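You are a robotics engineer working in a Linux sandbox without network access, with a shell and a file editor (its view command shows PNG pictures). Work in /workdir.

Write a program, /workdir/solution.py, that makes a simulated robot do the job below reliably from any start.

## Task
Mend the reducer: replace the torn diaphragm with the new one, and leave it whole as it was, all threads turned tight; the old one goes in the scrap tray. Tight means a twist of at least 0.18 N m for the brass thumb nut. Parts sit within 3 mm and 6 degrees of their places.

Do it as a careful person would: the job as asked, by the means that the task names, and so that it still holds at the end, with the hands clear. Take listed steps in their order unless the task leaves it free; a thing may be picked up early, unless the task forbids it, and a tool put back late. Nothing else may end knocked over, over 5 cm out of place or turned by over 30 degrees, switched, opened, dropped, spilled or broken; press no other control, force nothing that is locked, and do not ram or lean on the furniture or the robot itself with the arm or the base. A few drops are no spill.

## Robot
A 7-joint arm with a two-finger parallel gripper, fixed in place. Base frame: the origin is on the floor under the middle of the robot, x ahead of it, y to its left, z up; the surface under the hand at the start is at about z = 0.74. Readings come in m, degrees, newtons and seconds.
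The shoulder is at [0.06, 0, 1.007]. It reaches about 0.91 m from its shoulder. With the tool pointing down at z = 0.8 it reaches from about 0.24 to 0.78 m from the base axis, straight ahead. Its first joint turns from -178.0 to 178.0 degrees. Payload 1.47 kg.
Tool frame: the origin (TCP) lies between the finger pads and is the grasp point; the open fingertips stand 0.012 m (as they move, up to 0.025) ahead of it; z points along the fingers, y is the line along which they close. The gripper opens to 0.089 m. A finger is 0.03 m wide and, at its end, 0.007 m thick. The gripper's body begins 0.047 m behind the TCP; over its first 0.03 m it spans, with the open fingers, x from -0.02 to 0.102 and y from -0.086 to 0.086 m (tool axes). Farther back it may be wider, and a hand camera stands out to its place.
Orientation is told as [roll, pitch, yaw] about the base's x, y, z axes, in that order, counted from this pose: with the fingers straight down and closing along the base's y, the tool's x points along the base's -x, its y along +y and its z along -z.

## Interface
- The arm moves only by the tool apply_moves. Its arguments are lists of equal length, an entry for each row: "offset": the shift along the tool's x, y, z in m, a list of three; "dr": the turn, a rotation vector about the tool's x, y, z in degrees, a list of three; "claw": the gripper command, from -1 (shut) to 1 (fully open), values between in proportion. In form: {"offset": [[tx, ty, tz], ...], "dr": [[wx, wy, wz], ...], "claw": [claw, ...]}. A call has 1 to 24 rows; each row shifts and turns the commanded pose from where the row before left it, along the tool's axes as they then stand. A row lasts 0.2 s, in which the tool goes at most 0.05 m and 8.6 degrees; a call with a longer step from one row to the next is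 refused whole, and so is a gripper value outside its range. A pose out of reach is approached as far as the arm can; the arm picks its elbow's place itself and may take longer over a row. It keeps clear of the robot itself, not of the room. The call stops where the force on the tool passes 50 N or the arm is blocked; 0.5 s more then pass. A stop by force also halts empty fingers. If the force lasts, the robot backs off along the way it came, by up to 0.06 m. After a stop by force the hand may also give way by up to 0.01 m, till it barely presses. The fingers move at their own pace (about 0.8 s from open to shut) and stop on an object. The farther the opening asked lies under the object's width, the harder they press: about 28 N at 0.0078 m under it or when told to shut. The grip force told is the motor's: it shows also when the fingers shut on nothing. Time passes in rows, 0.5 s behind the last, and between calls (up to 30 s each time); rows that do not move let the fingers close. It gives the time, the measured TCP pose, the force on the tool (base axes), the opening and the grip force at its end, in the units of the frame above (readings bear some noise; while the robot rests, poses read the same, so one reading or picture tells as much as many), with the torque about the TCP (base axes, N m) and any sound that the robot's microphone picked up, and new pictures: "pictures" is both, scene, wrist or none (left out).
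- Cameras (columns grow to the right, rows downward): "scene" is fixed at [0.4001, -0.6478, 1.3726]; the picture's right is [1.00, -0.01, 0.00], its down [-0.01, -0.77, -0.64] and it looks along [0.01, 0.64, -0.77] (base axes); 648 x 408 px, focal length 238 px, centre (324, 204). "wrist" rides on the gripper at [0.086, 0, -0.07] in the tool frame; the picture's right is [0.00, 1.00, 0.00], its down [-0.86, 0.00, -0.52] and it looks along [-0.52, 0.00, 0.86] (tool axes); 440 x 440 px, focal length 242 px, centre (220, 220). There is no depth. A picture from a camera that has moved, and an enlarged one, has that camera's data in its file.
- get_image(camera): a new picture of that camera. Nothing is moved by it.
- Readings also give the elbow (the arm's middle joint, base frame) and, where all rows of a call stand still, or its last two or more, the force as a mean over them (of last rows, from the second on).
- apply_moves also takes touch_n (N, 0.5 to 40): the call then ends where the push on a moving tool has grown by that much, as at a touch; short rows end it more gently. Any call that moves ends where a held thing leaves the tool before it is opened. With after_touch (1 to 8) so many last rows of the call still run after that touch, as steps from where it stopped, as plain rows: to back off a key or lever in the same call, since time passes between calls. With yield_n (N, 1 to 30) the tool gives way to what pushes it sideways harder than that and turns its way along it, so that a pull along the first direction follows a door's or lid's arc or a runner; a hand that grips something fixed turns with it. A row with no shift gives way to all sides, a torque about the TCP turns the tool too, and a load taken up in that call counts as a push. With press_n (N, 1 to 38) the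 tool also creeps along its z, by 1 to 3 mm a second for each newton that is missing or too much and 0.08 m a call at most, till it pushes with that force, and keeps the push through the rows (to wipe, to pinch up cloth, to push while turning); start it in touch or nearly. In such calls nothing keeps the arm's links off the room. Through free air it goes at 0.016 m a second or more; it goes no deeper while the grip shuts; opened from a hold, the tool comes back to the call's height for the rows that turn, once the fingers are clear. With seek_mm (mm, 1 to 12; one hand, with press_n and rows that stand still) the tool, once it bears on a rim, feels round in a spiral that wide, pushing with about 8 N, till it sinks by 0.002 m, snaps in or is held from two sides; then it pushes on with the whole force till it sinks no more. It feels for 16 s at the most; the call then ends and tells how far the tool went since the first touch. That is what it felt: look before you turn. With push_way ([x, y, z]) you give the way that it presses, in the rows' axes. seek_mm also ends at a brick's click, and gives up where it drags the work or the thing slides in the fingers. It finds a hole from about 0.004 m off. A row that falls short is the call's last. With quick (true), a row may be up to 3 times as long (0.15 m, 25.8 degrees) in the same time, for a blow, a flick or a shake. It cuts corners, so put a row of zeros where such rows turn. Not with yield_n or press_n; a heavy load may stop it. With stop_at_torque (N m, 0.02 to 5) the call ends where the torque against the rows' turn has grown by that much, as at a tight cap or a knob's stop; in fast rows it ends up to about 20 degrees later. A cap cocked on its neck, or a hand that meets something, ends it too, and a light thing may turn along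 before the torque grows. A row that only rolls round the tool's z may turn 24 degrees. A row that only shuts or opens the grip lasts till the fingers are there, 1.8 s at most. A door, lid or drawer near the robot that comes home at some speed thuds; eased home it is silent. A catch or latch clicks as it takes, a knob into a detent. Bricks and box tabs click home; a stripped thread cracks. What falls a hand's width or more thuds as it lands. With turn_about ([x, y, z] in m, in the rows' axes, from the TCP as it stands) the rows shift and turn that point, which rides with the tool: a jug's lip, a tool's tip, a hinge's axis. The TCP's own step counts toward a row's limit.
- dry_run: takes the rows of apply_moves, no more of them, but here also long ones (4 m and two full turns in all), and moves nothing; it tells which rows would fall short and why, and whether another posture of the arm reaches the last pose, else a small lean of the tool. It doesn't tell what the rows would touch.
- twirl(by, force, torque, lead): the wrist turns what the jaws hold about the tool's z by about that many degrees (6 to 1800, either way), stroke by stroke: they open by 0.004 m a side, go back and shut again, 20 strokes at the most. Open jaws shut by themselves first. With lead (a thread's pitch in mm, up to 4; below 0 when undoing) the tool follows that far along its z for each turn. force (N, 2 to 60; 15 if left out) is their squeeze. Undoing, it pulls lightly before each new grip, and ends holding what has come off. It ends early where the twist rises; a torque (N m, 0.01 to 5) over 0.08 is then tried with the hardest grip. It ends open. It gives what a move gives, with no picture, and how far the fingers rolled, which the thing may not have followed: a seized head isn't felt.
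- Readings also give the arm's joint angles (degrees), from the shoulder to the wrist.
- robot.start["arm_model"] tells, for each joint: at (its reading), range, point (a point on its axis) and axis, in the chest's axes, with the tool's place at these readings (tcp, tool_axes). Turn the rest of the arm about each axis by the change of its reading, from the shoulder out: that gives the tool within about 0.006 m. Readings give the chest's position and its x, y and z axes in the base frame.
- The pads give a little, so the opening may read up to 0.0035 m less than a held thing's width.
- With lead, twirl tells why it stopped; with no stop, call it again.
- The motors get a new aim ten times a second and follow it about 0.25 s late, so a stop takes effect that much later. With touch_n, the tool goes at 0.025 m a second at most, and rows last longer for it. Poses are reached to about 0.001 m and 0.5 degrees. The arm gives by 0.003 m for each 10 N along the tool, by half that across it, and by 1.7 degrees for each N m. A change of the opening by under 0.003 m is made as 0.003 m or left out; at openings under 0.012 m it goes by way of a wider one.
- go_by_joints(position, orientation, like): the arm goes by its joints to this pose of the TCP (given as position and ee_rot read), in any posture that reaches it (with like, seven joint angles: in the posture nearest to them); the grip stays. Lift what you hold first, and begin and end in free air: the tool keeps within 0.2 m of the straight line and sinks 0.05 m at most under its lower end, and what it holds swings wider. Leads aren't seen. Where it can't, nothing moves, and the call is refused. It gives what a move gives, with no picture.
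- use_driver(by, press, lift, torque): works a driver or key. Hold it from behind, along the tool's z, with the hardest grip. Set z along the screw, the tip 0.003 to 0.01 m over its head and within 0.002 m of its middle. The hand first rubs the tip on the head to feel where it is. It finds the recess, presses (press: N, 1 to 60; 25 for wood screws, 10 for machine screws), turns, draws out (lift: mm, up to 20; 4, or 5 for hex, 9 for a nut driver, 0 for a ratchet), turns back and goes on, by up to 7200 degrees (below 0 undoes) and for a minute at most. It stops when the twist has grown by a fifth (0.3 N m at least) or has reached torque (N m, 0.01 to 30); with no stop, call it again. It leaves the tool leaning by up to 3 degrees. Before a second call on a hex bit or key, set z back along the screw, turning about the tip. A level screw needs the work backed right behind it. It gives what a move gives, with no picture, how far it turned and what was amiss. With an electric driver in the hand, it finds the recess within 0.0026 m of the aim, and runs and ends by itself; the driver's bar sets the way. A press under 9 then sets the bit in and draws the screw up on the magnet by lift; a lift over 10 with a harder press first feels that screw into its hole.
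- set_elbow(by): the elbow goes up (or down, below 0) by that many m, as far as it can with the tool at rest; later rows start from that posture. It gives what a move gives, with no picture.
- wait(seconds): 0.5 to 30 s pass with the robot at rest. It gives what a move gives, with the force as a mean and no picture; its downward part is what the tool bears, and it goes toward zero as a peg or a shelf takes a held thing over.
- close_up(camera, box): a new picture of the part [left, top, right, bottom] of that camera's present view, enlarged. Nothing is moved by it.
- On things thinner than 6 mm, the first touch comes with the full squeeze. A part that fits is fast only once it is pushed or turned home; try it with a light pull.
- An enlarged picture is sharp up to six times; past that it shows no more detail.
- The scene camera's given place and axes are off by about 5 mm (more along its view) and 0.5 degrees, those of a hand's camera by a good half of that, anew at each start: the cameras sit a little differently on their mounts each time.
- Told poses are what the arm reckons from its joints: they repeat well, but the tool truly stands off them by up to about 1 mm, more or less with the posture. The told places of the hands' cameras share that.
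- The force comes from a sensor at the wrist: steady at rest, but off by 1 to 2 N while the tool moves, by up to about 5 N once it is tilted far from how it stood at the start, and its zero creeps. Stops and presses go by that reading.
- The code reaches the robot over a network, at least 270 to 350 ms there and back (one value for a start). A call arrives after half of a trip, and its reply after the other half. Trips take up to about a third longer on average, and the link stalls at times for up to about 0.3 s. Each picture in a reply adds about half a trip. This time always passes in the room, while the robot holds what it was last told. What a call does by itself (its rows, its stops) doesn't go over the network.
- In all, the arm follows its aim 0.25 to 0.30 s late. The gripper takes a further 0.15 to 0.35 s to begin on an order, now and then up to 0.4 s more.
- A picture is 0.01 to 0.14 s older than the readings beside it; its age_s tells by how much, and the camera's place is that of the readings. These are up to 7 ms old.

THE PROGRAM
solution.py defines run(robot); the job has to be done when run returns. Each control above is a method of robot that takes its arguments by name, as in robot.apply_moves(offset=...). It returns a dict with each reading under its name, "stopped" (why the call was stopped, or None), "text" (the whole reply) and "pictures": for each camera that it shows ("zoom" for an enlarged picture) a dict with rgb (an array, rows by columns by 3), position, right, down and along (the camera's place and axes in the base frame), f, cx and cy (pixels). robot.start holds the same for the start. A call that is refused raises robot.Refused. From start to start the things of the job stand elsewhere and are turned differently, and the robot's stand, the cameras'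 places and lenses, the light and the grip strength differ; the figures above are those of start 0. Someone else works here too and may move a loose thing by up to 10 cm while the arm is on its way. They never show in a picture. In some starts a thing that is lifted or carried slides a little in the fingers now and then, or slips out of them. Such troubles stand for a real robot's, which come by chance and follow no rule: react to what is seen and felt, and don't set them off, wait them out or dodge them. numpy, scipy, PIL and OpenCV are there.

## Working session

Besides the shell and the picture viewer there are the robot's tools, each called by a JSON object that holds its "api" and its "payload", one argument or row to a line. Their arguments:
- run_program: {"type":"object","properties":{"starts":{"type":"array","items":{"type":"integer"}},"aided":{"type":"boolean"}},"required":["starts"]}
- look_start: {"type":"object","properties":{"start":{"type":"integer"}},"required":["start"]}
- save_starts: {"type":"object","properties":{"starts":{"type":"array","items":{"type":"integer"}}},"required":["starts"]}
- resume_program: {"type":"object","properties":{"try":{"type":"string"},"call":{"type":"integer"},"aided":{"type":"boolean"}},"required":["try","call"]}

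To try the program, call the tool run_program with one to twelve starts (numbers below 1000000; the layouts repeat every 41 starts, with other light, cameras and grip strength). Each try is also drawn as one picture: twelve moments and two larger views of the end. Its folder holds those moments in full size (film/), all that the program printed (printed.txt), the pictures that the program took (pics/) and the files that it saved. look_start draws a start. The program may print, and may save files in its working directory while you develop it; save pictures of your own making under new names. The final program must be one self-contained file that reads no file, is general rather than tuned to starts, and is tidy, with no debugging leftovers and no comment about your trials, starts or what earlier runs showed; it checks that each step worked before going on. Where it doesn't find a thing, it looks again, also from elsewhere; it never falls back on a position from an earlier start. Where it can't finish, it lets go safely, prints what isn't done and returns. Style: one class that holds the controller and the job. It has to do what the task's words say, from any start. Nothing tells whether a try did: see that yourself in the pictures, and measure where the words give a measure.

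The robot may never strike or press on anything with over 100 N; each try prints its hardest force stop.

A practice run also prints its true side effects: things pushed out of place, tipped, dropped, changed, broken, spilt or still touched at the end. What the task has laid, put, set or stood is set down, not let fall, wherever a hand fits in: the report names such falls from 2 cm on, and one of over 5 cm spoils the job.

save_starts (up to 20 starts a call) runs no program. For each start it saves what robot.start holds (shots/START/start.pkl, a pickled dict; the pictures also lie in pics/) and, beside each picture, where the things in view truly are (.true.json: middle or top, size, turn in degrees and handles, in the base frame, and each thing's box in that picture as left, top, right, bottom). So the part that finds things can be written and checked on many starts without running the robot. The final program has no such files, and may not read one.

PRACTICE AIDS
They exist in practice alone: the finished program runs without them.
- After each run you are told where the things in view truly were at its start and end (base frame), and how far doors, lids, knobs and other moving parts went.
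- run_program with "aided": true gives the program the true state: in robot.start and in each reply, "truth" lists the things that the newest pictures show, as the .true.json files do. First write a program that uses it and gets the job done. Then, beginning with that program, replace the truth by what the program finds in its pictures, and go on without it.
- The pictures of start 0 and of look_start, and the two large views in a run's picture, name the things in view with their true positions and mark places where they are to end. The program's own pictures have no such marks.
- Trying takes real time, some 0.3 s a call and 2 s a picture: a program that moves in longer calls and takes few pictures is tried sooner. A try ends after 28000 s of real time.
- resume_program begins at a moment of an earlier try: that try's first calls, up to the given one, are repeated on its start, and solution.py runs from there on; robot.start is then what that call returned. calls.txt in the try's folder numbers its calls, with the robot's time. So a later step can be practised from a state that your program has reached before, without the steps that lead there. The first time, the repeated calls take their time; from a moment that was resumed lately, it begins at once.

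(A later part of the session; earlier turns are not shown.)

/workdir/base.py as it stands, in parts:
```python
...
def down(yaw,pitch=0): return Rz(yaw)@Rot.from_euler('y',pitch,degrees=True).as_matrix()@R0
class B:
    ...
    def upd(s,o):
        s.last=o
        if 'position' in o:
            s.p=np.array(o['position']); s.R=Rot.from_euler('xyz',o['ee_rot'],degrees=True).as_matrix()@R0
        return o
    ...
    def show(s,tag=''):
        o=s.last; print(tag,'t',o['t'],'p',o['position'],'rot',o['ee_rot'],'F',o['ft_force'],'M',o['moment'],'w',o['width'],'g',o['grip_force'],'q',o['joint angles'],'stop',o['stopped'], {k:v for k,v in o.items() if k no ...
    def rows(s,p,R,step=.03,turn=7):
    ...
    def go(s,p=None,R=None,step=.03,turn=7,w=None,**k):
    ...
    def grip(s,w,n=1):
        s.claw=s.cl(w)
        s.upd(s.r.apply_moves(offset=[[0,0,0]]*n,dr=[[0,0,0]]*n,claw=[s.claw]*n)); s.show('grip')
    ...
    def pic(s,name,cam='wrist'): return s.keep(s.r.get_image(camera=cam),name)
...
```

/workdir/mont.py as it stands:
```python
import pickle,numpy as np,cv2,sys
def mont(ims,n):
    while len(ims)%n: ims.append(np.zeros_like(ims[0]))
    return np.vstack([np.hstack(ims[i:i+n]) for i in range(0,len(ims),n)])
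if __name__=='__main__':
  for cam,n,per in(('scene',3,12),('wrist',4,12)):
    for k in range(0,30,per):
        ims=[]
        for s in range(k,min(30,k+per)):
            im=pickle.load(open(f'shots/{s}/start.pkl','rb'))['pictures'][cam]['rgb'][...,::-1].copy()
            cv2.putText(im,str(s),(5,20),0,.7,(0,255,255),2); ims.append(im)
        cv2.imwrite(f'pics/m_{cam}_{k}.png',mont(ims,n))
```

{"api": "run_program", "payload": {
  "starts": [2],
  "aided": true
}}

```text
start 2: the program ran to its end; ended at 22 s after 23 calls; force stops 0; side effects: none; picture: runs/004_start2/film.png
truly, at the start (base frame, m): diaphragm middle [0.679, 0.167, 0.751], turned -160.0 degrees; reducer cover middle [0.673, 0.0, 0.827], turned -90.0 degrees; brass thumb nut middle [0.72, 0.0, 0.817], turned -90.0 degrees; brass thumb nut middle [0.63, 0.052, 0.817], turned -90.0 degrees; brass thumb nut middle [0.63, -0.052, 0.817], turned -90.0 degrees; torn diaphragm middle [0.673, 0.0, 0.809], turned -90.0 degrees; scrap top [0.692, -0.194, 0.744], turned -94.0 degrees
truly, at the end (base frame, m): diaphragm middle [0.679, 0.167, 0.751], turned -160.0 degrees; reducer cover middle [0.673, 0.0, 0.827], turned -90.0 degrees; brass thumb nut middle [0.72, 0.0, 0.817], turned -90.0 degrees; brass thumb nut middle [0.63, 0.052, 0.817], turned -90.0 degrees; brass thumb nut middle [0.63, -0.052, 0.817], turned -90.0 degrees; torn diaphragm middle [0.673, 0.0, 0.809], turned -90.0 degrees; scrap top [0.692, -0.194, 0.744], turned -94.0 degrees; coil cap middle [0.72, 0.375, 0.747], turned -90.0 degrees; rubber mount middle [0.8, 0.4, 0.752], turned -90.0 degrees; rubber mount middle [0.8, 0.46, 0.752], turned -90.0 degrees; scrap tray middle [0.692, -0.194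, 0.757], turned -94.0 degrees; hose tail middle [0.8, 0.53, 0.76], turned -90.0 degrees; reducer leaflet middle [0.999, -0.016, 0.873], turned -98.0 degrees
44.4, -133.2] stop None {"joints allow a turn about the tool's z of": [350.0, -40.0]}
taken
1.37 times; it has an f, cx and cy of its own {'position': array([4.9090e-01, 3.0000e-04, 1.0508e+00]), 'right': array([0.0015, 1.    , 0.0018]), 'down': array([ 0.3224, -0.0022,  0.9466]), 'along': array([ 9.466e-01, -9.000e-04, -3.224e-01]), 'f': 332.3, 'cx': 220.0, 'cy': 220.0, 'age_s': 0.031} (440, 440, 3)
go [0.617  0.     0.9642] t 7.2 p [0.6169, 0.0003, 0.9636] rot [0.2, 0.2, 0.0] F [0.3, 0.0, -0.1] M [0.0, 0.03, 0.0] w 0.0889 g 0.1 q [122.7, -45.2, -99.3, 92.9, -44.8, 81.5, -151.9] stop None {"joints allow a turn about the tool's z of": [350.0, -30.0]}
go [0.5507 0.     0.9233] t 10.1 p [0.5501, -0.0009, 0.923] rot [-0.4, -30.5, 0.1] F [0.2, -0.5, -0.5] M [0.05, -0.01, 0.03] w 0.0889 g 0.0 q [80.4, -38.8, -79.3, 139.2, -73.6, 36.0, -128.7] stop None {"joints allow a turn about the tool's z of": [350.0, -50.0]}
go [0.6974 0.     0.9657] t 13.5 p [0.6669, 0.0001, 0.9562] rot [0.3, 18.5, 0.2] F [0.6, 0.3, 0.0] M [-0.05, 0.09, 0.01] w 0.0889 g 0.0 q [168.3, -64.9, -122.4, 25.5, -47.1, 118.2, -169.0] stop None {'out of reach, approached as far as the arm can': 'row 8 (row 8: the arm is stretched; short by 0.015 m and 6.0 degrees)', "joints allow a turn about the tool's z of": [350.0, 0.0]}
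go [0.6102 0.167  0.937 ] t 16.6 p [0.6099, 0.1669, 0.9368] rot [-0.1, -0.1, 0.2] F [0.1, -0.1, -0.3] M [0.0, 0.03, 0.0] w 0.0889 g 0.1 q [142.6, -52.2, -99.0, 90.5, -52.0, 82.6, -132.7] stop None {"joints allow a turn about the tool's z of": [330.0, -50.0]}
go [0.6618 0.167  0.8513] t 18.3 p [0.6619, 0.1671, 0.851] rot [0.1, 0.2, -0.1] F [0.0, 0.2, -0.1] M [-0.01, 0.0, -0.01] w 0.0889 g 0.0 q [151.8, -62.2, -108.5, 81.0, -58.7, 78.2, -135.0] stop None {"joints allow a turn about the tool's z of": [320.0, -40.0]}
go [0.6134 0.167  0.8291] t 21.3 p [0.6125, 0.1665, 0.8285] rot [0.0, -30.1, -0.1] F [-0.1, 0.1, -0.2] M [-0.01, -0.02, 0.0] w 0.0889 g 0.0 q [134.7, -46.5, -110.6, 120.5, -92.7, 43.7, -99.3] stop None {"joints allow a turn about the tool's z of": [270.0, -70.0]}
t: 21.3
position: [0.6125, 0.1665, 0.8285]
ee_rot: [0.0, -30.1, -0.1]
ft_force: [-0.1, 0.1, -0.2]
moment: [-0.01, -0.02, 0.0]
width: 0.0889
grip_force: 0.0
joint angles: [134.7, -46.5, -110.6, 120.5, -92.7, 43.7, -99.3]
elbow: [0.2529, -0.1261, 1.195]
joints allow a turn about the tool's z of: [270.0, -70.0]
chest position: [-0.0, 0.0001, 1.0069]
chest axes: [[1.0, 0.0, 0.0], [0.0, 1.0, 0.0], [0.0, 0.0, 1.0]]
```

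```bash
cd /workdir; ls -R runs/004_start2 | head -80; cat runs/004_start2/calls.txt; head -c 3000 runs/004_start2/printed.txt
cat > m.py <<'E'
import sys,cv2,numpy as np
from mont import mont
out,n,sc=sys.argv[1],int(sys.argv[2]),float(sys.argv[3])
ims=[]
for f in sys.argv[4:]:
    im=cv2.imread(f); im=cv2.resize(im,None,fx=sc,fy=sc,interpolation=cv2.INTER_CUBIC)
    if ims and im.shape!=ims[0].shape: im=cv2.resize(im,ims[0].shape[1::-1])
    cv2.putText(im,f.split('/')[-1][:-4],(5,15),0,.5,(0,255,255),1); ims.append(im)
cv2.imwrite(out,mont(ims,n))
E
cd runs/004_start2; cd /workdir; python3 m.py pics/a.png 3 1.3 runs/004_start2/card*.png;  python3 m.py pics/b.png 4 1 runs/004_start2/[rd][0-9]*.png
```

```text
runs/004_start2:
calls.txt
card.pkl
card.png
cardz.pkl
cardz.png
cardz0.pkl
cardz0.png
cardz1.pkl
cardz1.png
cardz2.pkl
cardz2.png
cardz3.pkl
cardz3.png
d1.pkl
d1.png
d1z.pkl
d1z.png
d2.pkl
d2.png
d2z.pkl
d2z.png
film
film.png
pics
printed.txt
r1.pkl
r1.png
r1z.pkl
r1z.png
r2.pkl
r2.png
r2z.pkl
r2z.png
r3.pkl
r3.png
r3z.pkl
r3z.png
solution.py

runs/004_start2/film:
00_0s.png
01_0s.png
02_7s.png
03_7s.png
04_7s.png
05_14s.png
06_14s.png
07_19s.png
08_19s.png
09_19s.png
10_22s.png
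11_22s.png

runs/004_start2/pics:
000_scene.json
000_scene.png
000_wrist.json
000_wrist.png
002_wrist.json
002_wrist.png
003_zoom.json
003_zoom.png
004_zoom.json
004_zoom.png
005_zoom.json
005_zoom.png
006_zoom.json
006_zoom.png
007_zoom.json
007_zoom.png
010_wrist.json
010_wrist.png
011_zoom.json
011_zoom.png
013_wrist.json
013_wrist.png
014_zoom.json
014_zoom.png
017_wrist.json
1 2.2 s apply_moves
2 2.5 s get_image
3 3.0 s close_up
4 3.5 s close_up
5 4.0 s close_up
6 4.5 s close_up
7 5.0 s close_up
8 7.2 s apply_moves
9 7.5 s get_image
10 8.0 s close_up
11 10.1 s apply_moves
12 10.4 s get_image
13 10.9 s close_up
14 13.5 s apply_moves
15 13.8 s get_image
16 14.3 s close_up
17 16.6 s apply_moves
18 18.3 s apply_moves
19 18.6 s get_image
20 19.1 s close_up
21 21.3 s apply_moves
22 21.6 s get_image
23 22.1 s close_up
[{'name': 'diaphragm', 'centre': [0.679, 0.167, 0.751], 'size': [0.127, 0.118, 0.022], 'yaw': -160.0, 'tilt': 0, 'foot_top_z': [0.74, 0.762]}, {'name': 'reducer cover', 'centre': [0.673, 0.0, 0.827], 'size': [0.127, 0.118, 0.055], 'yaw': -90.0, 'tilt': 0, 'foot_top_z': [0.8, 0.855]}, {'name': 'brass thumb nut', 'centre': [0.72, 0.0, 0.817], 'size': [0.026, 0.026, 0.025], 'yaw': -90.0, 'tilt': 0, 'foot_top_z': [0.805, 0.83]}, {'name': 'brass thumb nut', 'centre': [0.63, 0.052, 0.817], 'size': [0.026, 0.026, 0.025], 'yaw': -90.0, 'tilt': 0, 'foot_top_z': [0.805, 0.83]}, {'name': 'brass thumb nut', 'centre': [0.63, -0.052, 0.817], 'size': [0.026, 0.026, 0.025], 'yaw': -90.0, 'tilt': 0, 'foot_top_z': [0.805, 0.83]}, {'name': 'torn diaphragm', 'centre': [0.673, 0.0, 0.809], 'size': [0.127, 0.118, 0.022], 'yaw': -90.0, 'tilt': 0, 'foot_top_z': [0.798, 0.82]}, {'name': 'scrap', 'top': [0.692, -0.194, 0.744], 'size': [0.164, 0.154], 'yaw': -94.0}]
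go [0.6  0.   1.05] t 2.2 p [0.6003, 0.0006, 1.051] rot [-0.1, -40.0, 0.0] F [0.1, 0.3, -0.5] M [-0.02, -0.05, -0.02] w 0.0889 g 0.0 q [81.4, -43.5, -68.6, 127.3, -70.2, 44.4, -133.2] stop None {"joints allow a turn about the tool's z of": [350.0, -40.0]}
taken
1.37 times; it has an f, cx and cy of its own {'position': array([4.9090e-01, 3.0000e-04, 1.0508e+00]), 'right': array([0.0015, 1.    , 0.0018]), 'down': array([ 0.3224, -0.0022,  0.9466]), 'along': array([ 9.466e-01, -9.000e-04, -3.224e-01]), 'f': 332.3, 'cx': 220.0, 'cy': 220.0, 'age_s': 0.031} (440, 440, 3)
go [0.617  0.     0.9642] t 7.2 p [0.6169, 0.0003, 0.9636] rot [0.2, 0.2, 0.0] F [0.3, 0.0, -0.1] M [0.0, 0.03, 0.0] w 0.0889 g 0.1 q [122.7, -45.2, -99.3, 92.9, -44.8, 81.5, -151.9] stop None {"joints allow a turn about the tool's z of": [350.0, -30.0]}
go [0.5507 0.     0.9233] t 10.1 p [0.5501, -0.0009, 0.923] rot [-0.4, -30.5, 0.1] F [0.2, -0.5, -0.5] M [0.05, -0.01, 0.03] w 0.0889 g 0.0 q [80.4, -38.8, -79.3, 139.2, -73.6, 36.0, -128.7] stop None {"joints allow a turn about the tool's z of": [350.0, -50.0]}
go [0.6974 0.     0.9657] t 13.5 p [0.6669, 0.0001, 0.9562] rot [0.3, 18.5, 0.2] F [0.6, 0.3, 0.0] M [-0.05, 0.09, 0.01] w 0.0889 g 0.0 q [168.3, -64.9, -122.4, 25.5, -47.1, 118.2, -169.0] stop None {'out of reach, approached as far as the arm can': 'row 8 (row 8: the arm is stretched; short by 0.015 m and 6.0 degrees)', "joints allow a turn about the tool's z of": [350.0, 0.0]}
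go [0.6102 0.167  0.937 ] t 16.6 p [0.6099, 0.1669, 0.9368] rot [-0.1, -0.1, 0.2] F [0.1, -0.1, -0.3] M [0.0, 0.03, 0.0] w 0.0889 g 0.1 q [142.6, -52.2, -99.0, 90.5, -52.0, 82.6, -132.7] stop None {"joints allow a turn about the tool's z of": [330.0, -50.0]}
go [0.6618 0.167  0.8513] t 18.3 p [0.6619, 0.1671, 0.851] rot [0.1, 0.2, -0.1] F [0.0, 0.2, -0.1] M [-0.01, 0.0, -0.01] w 0.0889 g 0.0 q [151.8, -62.2, -108.5, 81.0, -58.7, 78.2, -135.0] stop None {"joints allow a turn about the tool's z of": [320.0, -40.0]}
go [0.6134 0.167  0.8291] t 21.3 p [0.6125, 0.1665, 0
```

View /workdir/pics/a.png

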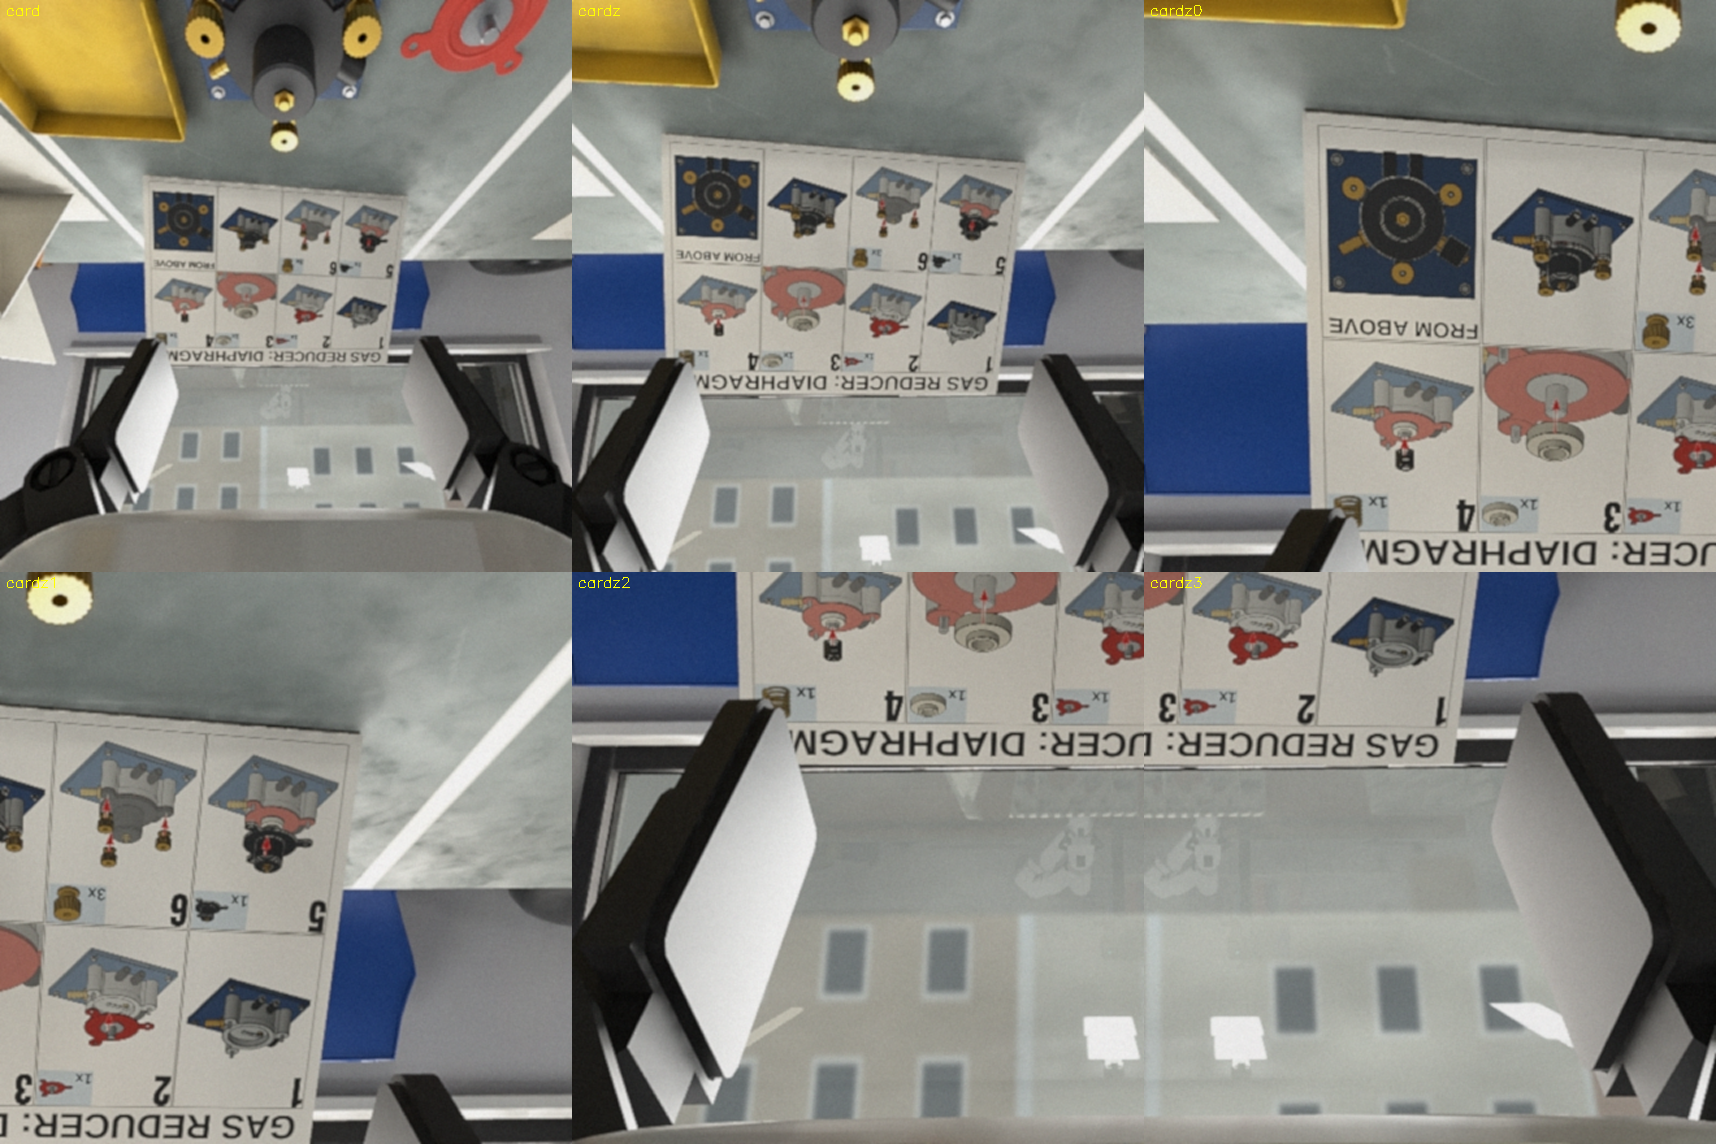

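View /workdir/pics/b.png

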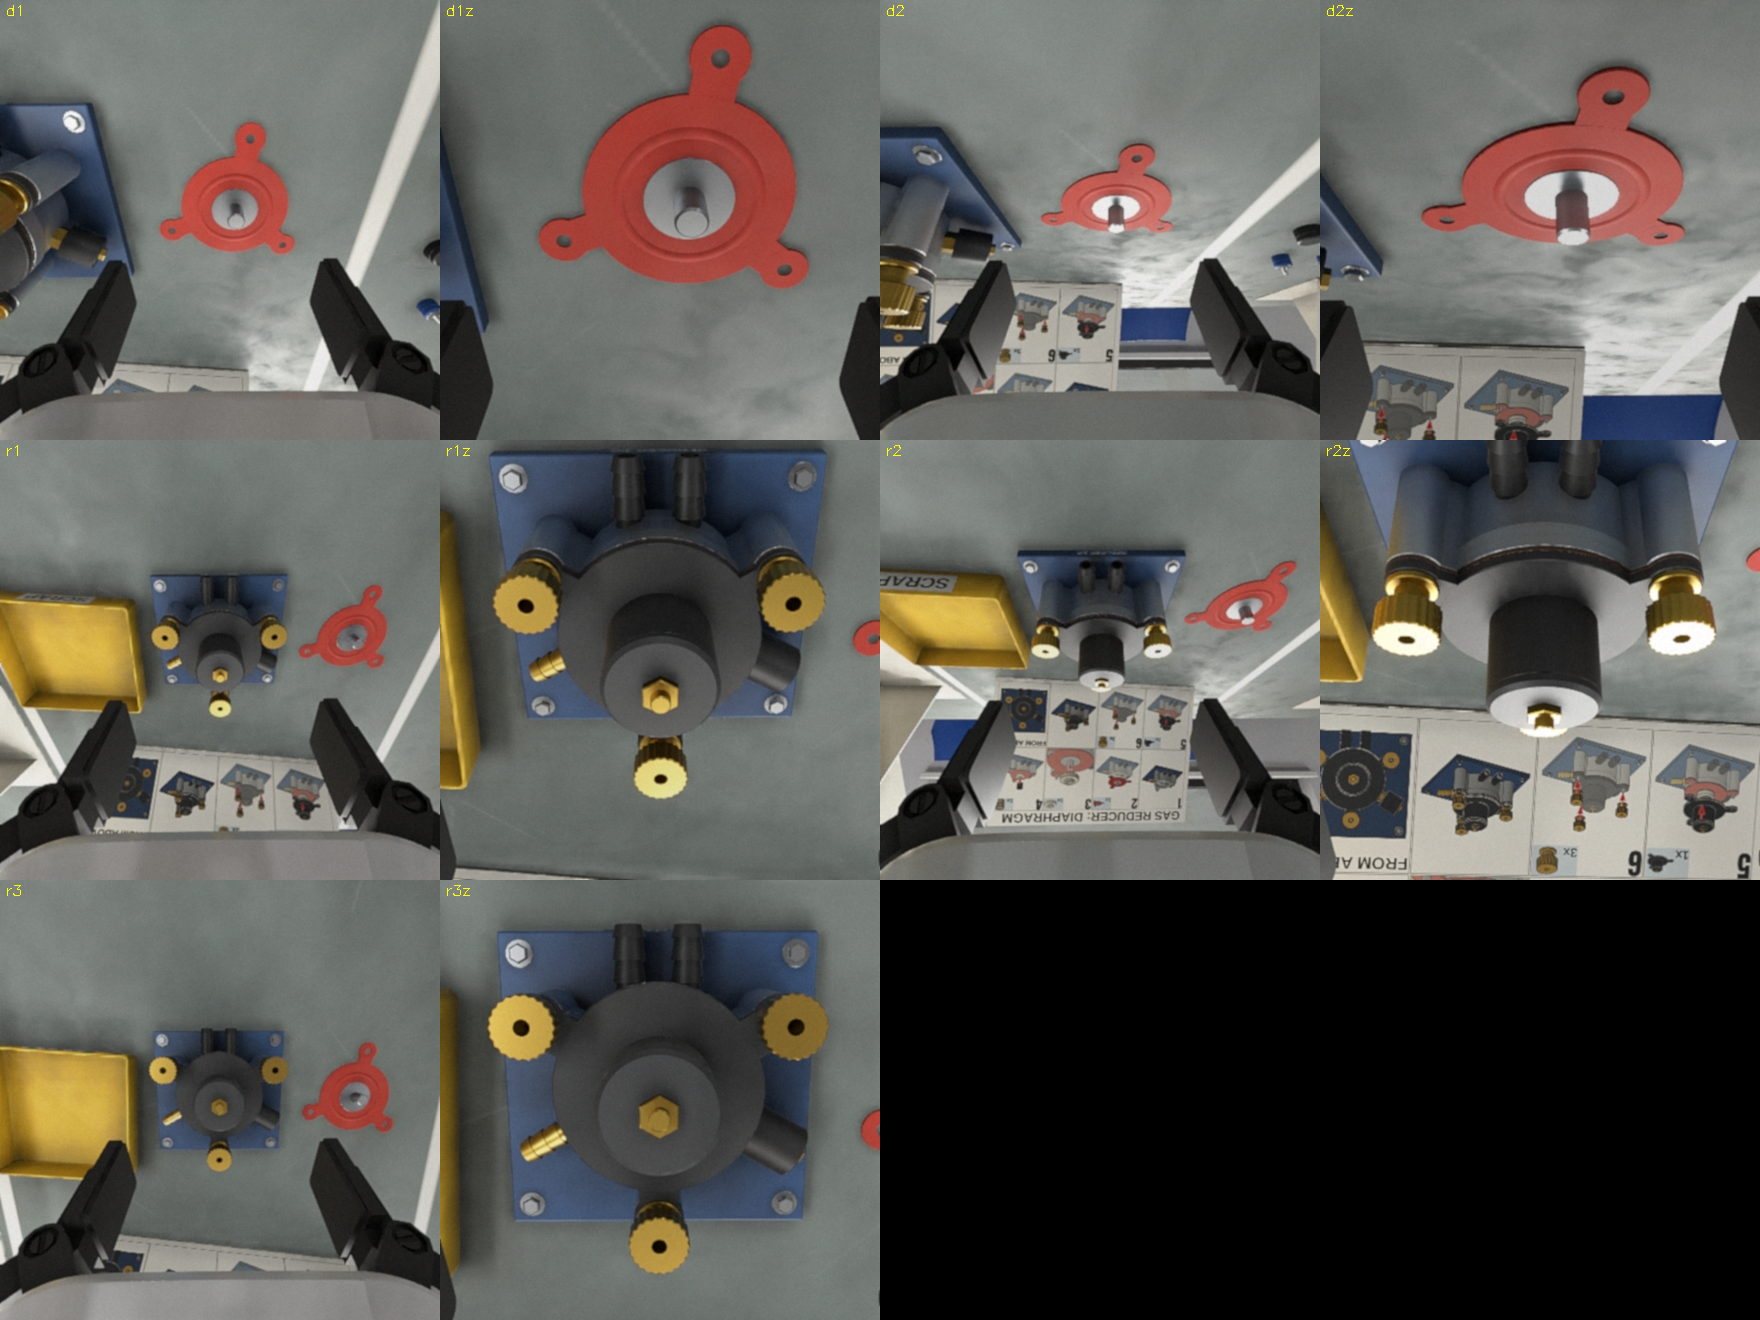

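```bash
cd /workdir; cat > e2.py <<'E'
def run(robot):
    b=B(robot)
    b.go([.5,0,.9],down(0)); b.go([.5,0,.775],down(0))
    for w in (.0887,.06,.045,.03,.02,.01,0):
        b.grip(w)
        b.pic('fing%d'%int(w*1000))
        b.go([.5,0,.745],down(0),step=.0015,touch_n=3)
        b.go([.5,0,.772],down(0))
    b.go([.5,0,.9],down(0),w=.04)
    b.go([.63,.052,.89],down(0))
    b.go([.63,.052,.836],down(0),step=.01)
    b.pic('n0')
    o=b.upd(robot.twirl(by=-360,force=30,lead=-1)); print(o['text'])
    o=b.pic('n1'); print([t for t in o['truth'] if 'nut' in t['name']])
    o=b.upd(robot.twirl(by=-1800,force=30,lead=-1)); print(o['text'])
    o=b.pic('n2'); print([t for t in o['truth'] if 'nut' in t['name']])
E
cat base.py e2.py > solution.py
```

```text
(no output)
```

{"api": "run_program", "payload": {
  "starts": [2],
  "aided": true
}}

```text
start 2: the program ran to its end; ended at 148 s after 38 calls; force stops 0; side effects: none; picture: runs/005_start2/film.png
truly, at the start (base frame, m): diaphragm middle [0.679, 0.167, 0.751], turned -160.0 degrees; reducer cover middle [0.673, 0.0, 0.827], turned -90.0 degrees; brass thumb nut middle [0.72, 0.0, 0.817], turned -90.0 degrees; brass thumb nut middle [0.63, 0.052, 0.817], turned -90.0 degrees; brass thumb nut middle [0.63, -0.052, 0.817], turned -90.0 degrees; torn diaphragm middle [0.673, 0.0, 0.809], turned -90.0 degrees; scrap top [0.692, -0.194, 0.744], turned -94.0 degrees
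truly, at the end (base frame, m): diaphragm middle [0.679, 0.167, 0.751], turned -160.0 degrees; reducer cover middle [0.673, 0.0, 0.827], turned -90.0 degrees; brass thumb nut middle [0.72, 0.0, 0.817], turned -90.0 degrees; brass thumb nut middle [0.63, 0.052, 0.82], turned -71.0 degrees; brass thumb nut middle [0.63, -0.052, 0.817], turned -90.0 degrees; torn diaphragm middle [0.673, 0.0, 0.809], turned -90.0 degrees; scrap top [0.692, -0.194, 0.744], turned -94.0 degrees; scrap tray middle [0.692, -0.194, 0.757], turned -94.0 degrees; coil cap middle [0.72, 0.375, 0.747], turned -90.0 degrees; reducer leaflet middle [0.999, -0.016, 0.873], turned -98.0 degrees; rubber mount middle [0.8, 0.4, 0.752], turned -90.0 degrees
's z of": [350.0, -40.0]}
go [0.5 0.  0.9] t 45.1 p [0.5001, -0.0003, 0.9001] rot [0.1, -0.1, 0.0] F [0.1, 0.2, 0.0] M [-0.04, 0.01, 0.0] w 0.0402 g 0.0 q [94.6, -42.4, -83.9, 126.3, -46.4, 67.6, -145.4] stop None {"joints allow a turn about the tool's z of": [350.0, -40.0]}
go [0.63  0.052 0.89 ] t 47.1 p [0.6305, 0.0525, 0.8891] rot [-0.3, 0.0, 0.0] F [0.0, 0.0, 0.1] M [0.01, 0.0, 0.0] w 0.0402 g 0.1 q [132.4, -49.4, -107.4, 95.3, -49.4, 73.6, -145.0] stop None {"joints allow a turn about the tool's z of": [340.0, -30.0]}
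go [0.63  0.052 0.836] t 49.2 p [0.6297, 0.0518, 0.8359] rot [0.1, 0.3, 0.0] F [0.0, 0.1, -0.1] M [-0.03, -0.01, 0.0] w 0.0402 g 0.0 q [133.2, -53.6, -111.0, 97.9, -53.6, 68.7, -143.0] stop None {"joints allow a turn about the tool's z of": [340.0, -40.0]}
t: 83.9
position: [0.6298, 0.0511, 0.8374]
ee_rot: [-0.4, 0.1, -0.3]
ft_force: [0.0, 0.1, 0.2]
mean force: [-0.04, 0.04, 0.14]
moment: [-0.01, 0.0, -0.01]
width: 0.0382
grip_force: 0.1
joint angles: [130.1, -63.7, -100.9, 96.9, -64.7, 77.5, -138.2]
elbow: [0.2708, -0.1712, 1.128]
chest position: [-0.0, 0.0001, 1.0069]
chest axes: [[1.0, 0.0, 0.0], [0.0, 1.0, 0.0], [0.0, 0.0, 1.0]]
fingers rolled: -360.0
strokes: 3
[{'name': 'brass thumb nut', 'centre': [0.72, 0.0, 0.817], 'size': [0.026, 0.026, 0.025], 'yaw': -90.0, 'tilt': 0, 'foot_top_z': [0.805, 0.83]}, {'name': 'brass thumb nut', 'centre': [0.63, 0.052, 0.818], 'size': [0.026, 0.026, 0.025], 'yaw': -90.0, 'tilt': 0, 'foot_top_z': [0.806, 0.831]}, {'name': 'brass thumb nut', 'centre': [0.63, -0.052, 0.817], 'size': [0.026, 0.026, 0.025], 'yaw': -90.0, 'tilt': 0, 'foot_top_z': [0.805, 0.83]}]
t: 147.3
position: [0.6303, 0.0512, 0.8391]
ee_rot: [-0.4, -0.2, 19.3]
ft_force: [0.1, -0.2, -0.1]
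mean force: [0.14, -0.11, -0.1]
moment: [0.03, 0.01, 0.0]
width: 0.0382
grip_force: 0.1
joint angles: [129.0, -68.3, -96.5, 96.9, -69.5, 81.4, -156.2]
elbow: [0.2731, -0.1808, 1.11]
chest position: [-0.0, 0.0001, 1.0069]
chest axes: [[1.0, 0.0, 0.0], [0.0, 1.0, 0.0], [0.0, 0.0, 1.0]]
fingers rolled: -740.0
strokes: 5
[{'name': 'brass thumb nut', 'centre': [0.72, 0.0, 0.817], 'size': [0.026, 0.026, 0.025], 'yaw': -90.0, 'tilt': 0, 'foot_top_z': [0.805, 0.83]}, {'name': 'brass thumb nut', 'centre': [0.63, 0.052, 0.82], 'size': [0.026, 0.026, 0.025], 'yaw': -71.0, 'tilt': 0, 'foot_top_z': [0.808, 0.833]}, {'name': 'brass thumb nut', 'centre': [0.63, -0.052, 0.817], 'size': [0.026, 0.026, 0.025], 'yaw': -90.0, 'tilt': 0, 'foot_top_z': [0.805, 0.83]}]
```

```bash
cd /workdir; cat runs/005*/printed.txt
```

```text
go [0.5 0.  0.9] t 2.5 p [0.5004, 0.0006, 0.9004] rot [0.0, 0.1, 0.0] F [-0.1, 0.2, 0.0] M [-0.04, 0.02, 0.01] w 0.0889 g 0.0 q [94.9, -41.7, -84.2, 126.0, -45.8, 67.5, -145.8] stop None {"joints allow a turn about the tool's z of": [350.0, -40.0]}
go [0.5   0.    0.775] t 4.5 p [0.5003, -0.0002, 0.7748] rot [0.0, 0.2, 0.2] F [0.1, -0.1, -0.1] M [0.01, 0.01, 0.0] w 0.0889 g 0.0 q [108.2, -46.4, -106.7, 130.1, -60.3, 53.0, -138.8] stop None {"joints allow a turn about the tool's z of": [350.0, -40.0]}
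grip t 5.6 p [0.5004, -0.0003, 0.7751] rot [-0.1, 0.1, 0.2] F [0.1, -0.1, -0.1] M [0.01, 0.02, 0.0] w 0.0889 g 0.0 q [108.1, -46.3, -106.7, 130.1, -60.3, 53.0, -138.8] stop None {'mean force': [0.11, -0.03, -0.12], "joints allow a turn about the tool's z of": [350.0, -40.0]}
go [0.5   0.    0.745] t 10.5 p [0.5006, 0.0001, 0.7525] rot [0.0, 0.1, 0.2] F [0.3, -0.1, 0.3] M [0.01, 0.03, 0.0] w 0.0889 g 0.1 q [110.9, -48.3, -110.7, 129.7, -63.7, 51.2, -137.0] stop stopped in row 18: the force on the tool changed by as much as was asked; the commanded pose now lies on the row's line, as far along as the tool got {"joints allow a turn about the tool's z of": [350.0, -40.0], 'stopped in row 18': "the force on the tool changed by as much as was asked; the commanded pose now lies on the row's line, as far along as the tool got"}
go [0.5   0.    0.772] t 11.5 p [0.5001, -0.0006, 0.772] rot [0.0, -0.3, -0.3] F [0.2, -0.5, -0.1] M [0.04, 0.03, 0.0] w 0.0889 g 0.1 q [108.1, -46.6, -107.0, 130.4, -61.3, 52.4, -137.8] stop None {"joints allow a turn about the tool's z of": [350.0, -40.0]}
grip t 13.0 p [0.5, -0.0004, 0.7719] rot [-0.1, -0.2, -0.3] F [0.2, -0.1, -0.2] M [0.01, 0.02, 0.0] w 0.0601 g 0.0 q [108.3, -46.6, -107.1, 130.4, -61.2, 52.5, -137.8] stop None {'mean force': [0.2, -0.08, -0.26], "joints allow a turn about the tool's z of": [350.0, -40.0]}
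go [0.5   0.    0.745] t 16.1 p [0.5003, 0.0002, 0.7615] rot [-0.1, -0.1, -0.3] F [0.0, -0.2, 0.3] M [0.02, -0.01, 0.0] w 0.0601 g 0.0 q [109.6, -47.5, -109.1, 130.1, -62.8, 51.7, -136.9] stop stopped in row 9: the force on the tool changed by as much as was asked; the commanded pose now lies on the row's line, as far along as the tool got {"joints allow a turn about the tool's z of": [350.0, -40.0], 'stopped in row 9': "the force on the tool changed by as much as was asked; the commanded pose now lies on the row's line, as far along as the tool got"}
go [0.5   0.    0.772] t 17.1 p [0.4994, -0.0001, 0.7719] rot [0.3, 0.1, 0.2] F [0.2, -0.1, -0.2] M [0.0, 0.02, 0.0] w 0.0601 g 0.1 q [108.0, -47.1, -106.9, 130.3, -61.0, 52.8, -138.6] stop None {"joints allow a turn about the tool's z of": [350.0, -40.0]}
grip t 18.6 p [0.4995, -0.0001, 0.7716] rot [0.3, 0.1, 0.2] F [0.2, 0.0, -0.1] M [0.0, 0.03, 0.0] w 0.0449 g 0.0 q [108.1, -47.1, -107.0, 130.2, -61.0, 52.8, -138.6] stop None {'mean force': [0.12, -0.07, -0.17], "joints allow a turn about the tool's z of": [350.0, -40.0]}
go [0.5   0.    0.745] t 21.3 p [0.4998, -0.0, 0.764] rot [-0.1, -0.1, 0.2] F [0.3, 0.0, 0.2] M [-0.01, 0.04, 0.0] w 0.0449 g 0.0 q [109.2, -47.5, -108.5, 130.3, -62.6, 52.0, -137.5] stop stopped in row 7: the force on the tool changed by as much as was asked; the commanded pose now lies on the row's line, as far along as the tool got {"joints allow a turn about the tool's z of": [350.0, -40.0], 'stopped in row 7': "the force on the tool changed by as much as was asked; the commanded pose now lies on the row's line, as far along as the tool got"}
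go [0.5   0.    0.772] t 22.4 p [0.4994, -0.0, 0.7712] rot [-0.1, -0.1, 0.2] F [0.3, 0.0, -0.1] M [-0.01, 0.04, 0.0] w 0.0449 g 0.0 q [108.2, -46.9, -107.0, 130.4, -61.5, 52.7, -138.1] stop None {"joints allow a turn about the tool's z of": [350.0, -40.0]}
grip t 24.1 p [0.5, -0.0004, 0.7713] rot [0.1, 0.0, 0.0] F [0.2, 0.1, -0.1] M [-0.03, 0.02, 0.0] w 0.03 g 0.0 q [108.2, -47.0, -107.0, 130.2, -61.3, 52.8, -138.1] stop None {'mean force': [0.13, 0.06, -0.18], "joints allow a turn about the tool's z of": [350.0, -40.0]}
go [0.5   0.    0.745] t 26.6 p [0.4998, -0.0001, 0.765] rot [0.1, 0.0, 0.0] F [0.3, -0.1, 0.1] M [0.01, 0.05, 0.0] w 0.03 g 0.0 q [109.0, -47.6, -108.2, 130.1, -62.3, 52.3, -137.6] stop stopped in row 6: the force on the tool changed by as much as was asked; the commanded pose now lies on the row's line, as far along as the tool got {"joints allow a turn about the tool's z of": [350.0, -40.0], 'stopped in row 6': "the force on the tool changed by as much as was asked; the commanded pose now lies on the row's line, as far along as the tool got"}
go [0.5   0.    0.772] t 27.7 p [0.4996, -0.0002, 0.7718] rot [0.1, 0.0, 0.0] F [0.1, 0.0, 0.0] M [0.01, 0.02, 0.0] w 0.03 g 0.0 q [108.1, -47.1, -106.9, 130.3, -61.4, 52.9, -138.1] stop None {"joints allow a turn about the tool's z of": [350.0, -40.0]}
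grip t 29.1 p [0.4997, -0.0002, 0.7718] rot [0.1, 0.0, 0.0] F [0.0, 0.0, -0.1] M [-0.01, 0.01, -0.01] w 0.0199 g 0.0 q [108.1, -47.1, -106.9, 130.3, -61.4, 52.9, -138.1] stop None {'mean force': [0.07, -0.03, -0.1], "joints allow a turn about the tool's z of": [350.0, -40.0]}
go [0.5   0.    0.745] t 31.7 p [0.4997, 0.0, 0.7654] rot [0.1, 0.0, 0.0] F [-0.2, 0.1, 0.3] M [-0.02, -0.01, 0.0] w 0.0199 g 0.0 q [108.9, -47.6, -108.0, 130.2, -62.3, 52.4, -137.6] stop stopped in row 6: the force on the tool changed by as much as was asked; the commanded pose now lies on the row's line, as far along as the tool got {"joints allow a turn about the tool's z of": [350.0, -40.0], 'stopped in row 6': "the force on the tool changed by as much as was asked; the commanded pose now lies on the row's line, as far along as the tool got"}
go [0.5   0.    0.772] t 32.8 p [0.5002, -0.0008, 0.7721] rot [0.0, 0.0, 0.0] F [-0.1, 0.0, -0.3] M [0.0, -0.01, 0.0] w 0.0199 g 0.1 q [108.1, -47.2, -106.9, 130.2, -61.4, 53.0, -138.2] stop None {"joints allow a turn about the tool's z of": [350.0, -40.0]}
grip t 34.2 p [0.5002, -0.0006, 0.7722] rot [0.1, 0.0, 0.0] F [0.0, -0.1, -0.4] M [0.01, -0.01, 0.01] w 0.0101 g 0.1 q [108.1, -47.2, -106.9, 130.2, -61.4, 53.0, -138.2] stop None {'mean force': [-0.05, -0.06, -0.29], "joints allow a turn about the tool's z of": [350.0, -40.0]}
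go [0.5   0.    0.745] t 37.0 p [0.5007, -0.0006, 0.7652] rot [0.0, 0.0, 0.0] F [0.0, 0.2, 0.1] M [-0.04, 0.01, 0.0] w 0.0101 g 0.1 q [109.0, -47.7, -108.1, 130.0, -62.4, 52.5, -137.6] stop stopped in row 7: the force on the tool changed by as much as was asked; the commanded pose now lies on the row's line, as far along as the tool got {"joints allow a turn about the tool's z of": [350.0, -40.0], 'stopped in row 7': "the force on the tool changed by as much as was asked; the commanded pose now lies on the row's line, as far along as the tool got"}
go [0.5   0.    0.772] t 38.0 p [0.4996, 0.0006, 0.7721] rot [0.0, 0.0, 0.0] F [0.5, 0.0, -0.3] M [0.0, 0.08, -0.01] w 0.0101 g 0.1 q [108.1, -47.2, -106.7, 130.3, -61.5, 53.0, -137.9] stop None {"joints allow a turn about the tool's z of": [350.0, -40.0]}
grip t 39.5 p [0.4997, 0.0005, 0.772] rot [0.0, 0.0, 0.0] F [0.4, -0.1, -0.2] M [0.0, 0.06, -0.01] w 0.0 g 22.7 q [108.1, -47.2, -106.7, 130.3, -61.4, 53.1, -138.0] stop None {'mean force': [0.36, 0.03, -0.26], "joints allow a turn about the tool's z of": [350.0, -40.0]}
go [0.5   0.    0.745] t 42.2 p [0.4998, 0.0001, 0.7645] rot [0.0, 0.0, 0.0] F [-0.1, 0.1, 0.3] M [-0.03, -0.01, 0.0] w 0.0 g 22.9 q [109.0, -47.8, -108.1, 130.2, -62.6, 52.4, -137.4] stop stopped in row 7: the force on the tool changed by as much as was asked; the commanded pose now lies on the row's line, as far along as the tool got {"joints allow a turn about the tool's z of": [350.0, -40.0], 'stopped in row 7': "the force on the tool changed by as much as was asked; the commanded pose now lies on the row's line, as far along as the tool got"}
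go [0.5   0.    0.772] t 43.3 p [0.4996, 0.0004, 0.7718] rot [0.0, 0.0, 0.0] F [0.1, -0.1, -0.2] M [0.01, 0.01, 0.0] w 0.0 g 23.0 q [108.1, -47.3, -106.7, 130.3, -61.6, 53.1, -137.9] stop None {"joints allow a turn about the tool's z of": [350.0, -40.0]}
go [0.5 0.  0.9] t 45.1 p [0.5001, -0.0003, 0.9001] rot [0.1, -0.1, 0.0] F [0.1, 0.2, 0.0] M [-0.04, 0.01, 0.0] w 0.0402 g 0.0 q [94.6, -42.4, -83.9, 126.3, -46.4, 67.6, -145.4] stop None {"joints allow a turn about the tool's z of": [350.0, -40.0]}
go [0.63  0.052 0.89 ] t 47.1 p [0.6305, 0.0525, 0.8891] rot [-0.3, 0.0, 0.0] F [0.0, 0.0, 0.1] M [0.01, 0.0, 0.0] w 0.0402 g 0.1 q [132.4, -49.4, -107.4, 95.3, -49.4, 73.6, -145.0] stop None {"joints allow a turn about the tool's z of": [340.0, -30.0]}
go [0.63  0.052 0.836] t 49.2 p [0.6297, 0.0518, 0.8359] rot [0.1, 0.3, 0.0] F [0.0, 0.1, -0.1] M [-0.03, -0.01, 0.0] w 0.0402 g 0.0 q [133.2, -53.6, -111.0, 97.9, -53.6, 68.7, -143.0] stop None {"joints allow a turn about the tool's z of": [340.0, -40.0]}
t: 83.9
position: [0.6298, 0.0511, 0.8374]
ee_rot: [-0.4, 0.1, -0.3]
ft_force: [0.0, 0.1, 0.2]
mean force: [-0.04, 0.04, 0.14]
moment: [-0.01, 0.0, -0.01]
width: 0.0382
grip_force: 0.1
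joint angles: [130.1, -63.7, -100.9, 96.9, -64.7, 77.5, -138.2]
elbow: [0.2708, -0.1712, 1.128]
chest position: [-0.0, 0.0001, 1.0069]
chest axes: [[1.0, 0.0, 0.0], [0.0, 1.0, 0.0], [0.0, 0.0, 1.0]]
fingers rolled: -360.0
strokes: 3
[{'name': 'brass thumb nut', 'centre': [0.72, 0.0, 0.817], 'size': [0.026, 0.026, 0.025], 'yaw': -90.0, 'tilt': 0, 'foot_top_z': [0.805, 0.83]}, {'name': 'brass thumb nut', 'centre': [0.63, 0.052, 0.818], 'size': [0.026, 0.026, 0.025], 'yaw': -90.0, 'tilt': 0, 'foot_top_z': [0.806, 0.831]}, {'name': 'brass thumb nut', 'centre': [0.63, -0.052, 0.817], 'size': [0.026, 0.026, 0.025], 'yaw': -90.0, 'tilt': 0, 'foot_top_z': [0.805, 0.83]}]
t: 147.3
position: [0.6303, 0.0512, 0.8391]
ee_rot: [-0.4, -0.2, 19.3]
ft_force: [0.1, -0.2, -0.1]
mean force: [0.14, -0.11, -0.1]
moment: [0.03, 0.01, 0.0]
width: 0.0382
grip_force: 0.1
joint angles: [129.0, -68.3, -96.5, 96.9, -69.5, 81.4, -156.2]
elbow: [0.2731, -0.1808, 1.11]
chest position: [-0.0, 0.0001, 1.0069]
chest axes: [[1.0, 0.0, 0.0], [0.0, 1.0, 0.0], [0.0, 0.0, 1.0]]
fingers rolled: -740.0
strokes: 5
[{'name': 'brass thumb nut', 'centre': [0.72, 0.0, 0.817], 'size': [0.026, 0.026, 0.025], 'yaw': -90.0, 'tilt': 0, 'foot_top_z': [0.805, 0.83]}, {'name': 'brass thumb nut', 'centre': [0.63, 0.052, 0.82], 'size': [0.026, 0.026, 0.025], 'yaw': -71.0, 'tilt': 0, 'foot_top_z': [0.808, 0.833]}, {'name': 'brass thumb nut', 'centre': [0.63, -0.052, 0.817], 'size': [0.026, 0.026, 0.025], 'yaw': -90.0, 'tilt': 0, 'foot_top_z': [0.805, 0.83]}]
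```

```bash
cd /workdir; python3 - <<'E'
s=open('base.py').read()
s=s.replace("""'stop',o['stopped'], {k:v for k,v in o.items() if k not in(""","""'stop',(o['stopped'] or '')[:70], {k:v for k,v in o.items() if not k.startswith(('joints allow','stopped in')) and k not in(""")
s+='''
def tr(o,*names):
    for t in o.get('truth') or []:
        if not names or any(n in t['name'] for n in names): print('   TRUTH',{k:v for k,v in t.items() if k!='box'})
'''
open('base.py','w').write(s)
E
cat > e3.py <<'E'
def run(robot):
    b=B(robot) if 'position' in robot.start else None
    for i in range(3):
        o=b.upd(robot.twirl(by=-1800,force=30,lead=-1)); print(o['text'])
        tr(b.pic('n%d'%i),'nut')
        if o['grip_force']>3: break
E
cat base.py e3.py > solution.py; tail -5 runs/005*/calls.txt
```

```text
34 49.5 s get_image
35 83.9 s twirl
36 84.2 s get_image
37 147.3 s twirl
38 147.7 s get_image
```

{"api": "resume_program", "payload": {
  "try": "005_start2",
  "call": 37,
  "aided": true
}}

```text
start 2: the program ran to its end; ended at 229 s after 4 calls; force stops 0; side effects: rd nut is still touched; picture: runs/006_start2/film.png
truly, at the start (base frame, m): diaphragm middle [0.679, 0.167, 0.751], turned -160.0 degrees; reducer cover middle [0.673, 0.0, 0.827], turned -90.0 degrees; brass thumb nut middle [0.72, 0.0, 0.817], turned -90.0 degrees; brass thumb nut middle [0.63, 0.052, 0.817], turned -90.0 degrees; brass thumb nut middle [0.63, -0.052, 0.817], turned -90.0 degrees; torn diaphragm middle [0.673, 0.0, 0.809], turned -90.0 degrees; scrap top [0.692, -0.194, 0.744], turned -94.0 degrees
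truly, at the end (base frame, m): diaphragm middle [0.679, 0.167, 0.751], turned -160.0 degrees; reducer cover middle [0.673, 0.0, 0.827], turned -90.0 degrees; brass thumb nut middle [0.72, 0.0, 0.817], turned -90.0 degrees; brass thumb nut middle [0.63, 0.052, 0.828], turned 107.0 degrees; brass thumb nut middle [0.63, -0.052, 0.817], turned -90.0 degrees; torn diaphragm middle [0.673, 0.0, 0.809], turned -90.0 degrees; scrap top [0.692, -0.194, 0.744], turned -94.0 degrees; scrap tray middle [0.692, -0.194, 0.757], turned -94.0 degrees; coil cap middle [0.72, 0.375, 0.747], turned -90.0 degrees; reducer leaflet middle [0.999, -0.016, 0.873], turned -98.0 degrees; rubber mount middle [0.8, 0.4, 0.752], turned -90.0 degrees
t: 209.9
position: [0.6311, 0.0514, 0.841]
ee_rot: [0.2, -0.3, 19.1]
ft_force: [0.1, 0.0, -0.3]
mean force: [0.04, 0.01, -0.3]
moment: [-0.01, 0.01, -0.01]
width: 0.0382
grip_force: 0.1
joint angles: [129.0, -68.5, -96.3, 96.5, -69.1, 81.5, -156.4]
elbow: [0.2729, -0.1809, 1.1089]
chest position: [-0.0, 0.0001, 1.0069]
chest axes: [[1.0, 0.0, 0.0], [0.0, 1.0, 0.0], [0.0, 0.0, 1.0]]
fingers rolled: -720.0
strokes: 5
   TRUTH {'name': 'brass thumb nut', 'centre': [0.72, 0.0, 0.817], 'size': [0.026, 0.026, 0.025], 'yaw': -90.0, 'tilt': 0, 'foot_top_z': [0.805, 0.83]}
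   TRUTH {'name': 'brass thumb nut', 'centre': [0.63, 0.052, 0.822], 'size': [0.026, 0.026, 0.025], 'yaw': -73.0, 'tilt': 0, 'foot_top_z': [0.81, 0.835]}
   TRUTH {'name': 'brass thumb nut', 'centre': [0.63, -0.052, 0.817], 'size': [0.026, 0.026, 0.025], 'yaw': -90.0, 'tilt': 0, 'foot_top_z': [0.805, 0.83]}
t: 228.0
position: [0.63, 0.0509, 0.846]
ee_rot: [0.4, 0.0, 19.0]
ft_force: [0.1, 0.1, -1.0]
moment: [-0.02, 0.02, -0.01]
width: 0.0254
grip_force: 27.8
joint angles: [128.8, -68.2, -95.8, 96.2, -68.5, 82.1, -156.5]
elbow: [0.2729, -0.1809, 1.1112]
chest position: [-0.0, 0.0001, 1.0069]
chest axes: [[1.0, 0.0, 0.0], [0.0, 1.0, 0.0], [0.0, 0.0, 1.0]]
fingers rolled: -180.0
strokes: 2
stopped: it has come off its thread and is still held
   TRUTH {'name': 'brass thumb nut', 'centre': [0.72, 0.0, 0.817], 'size': [0.026, 0.026, 0.025], 'yaw': -90.0, 'tilt': 0, 'foot_top_z': [0.805, 0.83]}
   TRUTH {'name': 'brass thumb nut', 'centre': [0.63, 0.052, 0.828], 'size': [0.026, 0.026, 0.025], 'yaw': 107.0, 'tilt': 0, 'foot_top_z': [0.815, 0.841]}
   TRUTH {'name': 'brass thumb nut', 'centre': [0.63, -0.052, 0.817], 'size': [0.026, 0.026, 0.025], 'yaw': -90.0, 'tilt': 0, 'foot_top_z': [0.805, 0.83]}
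```

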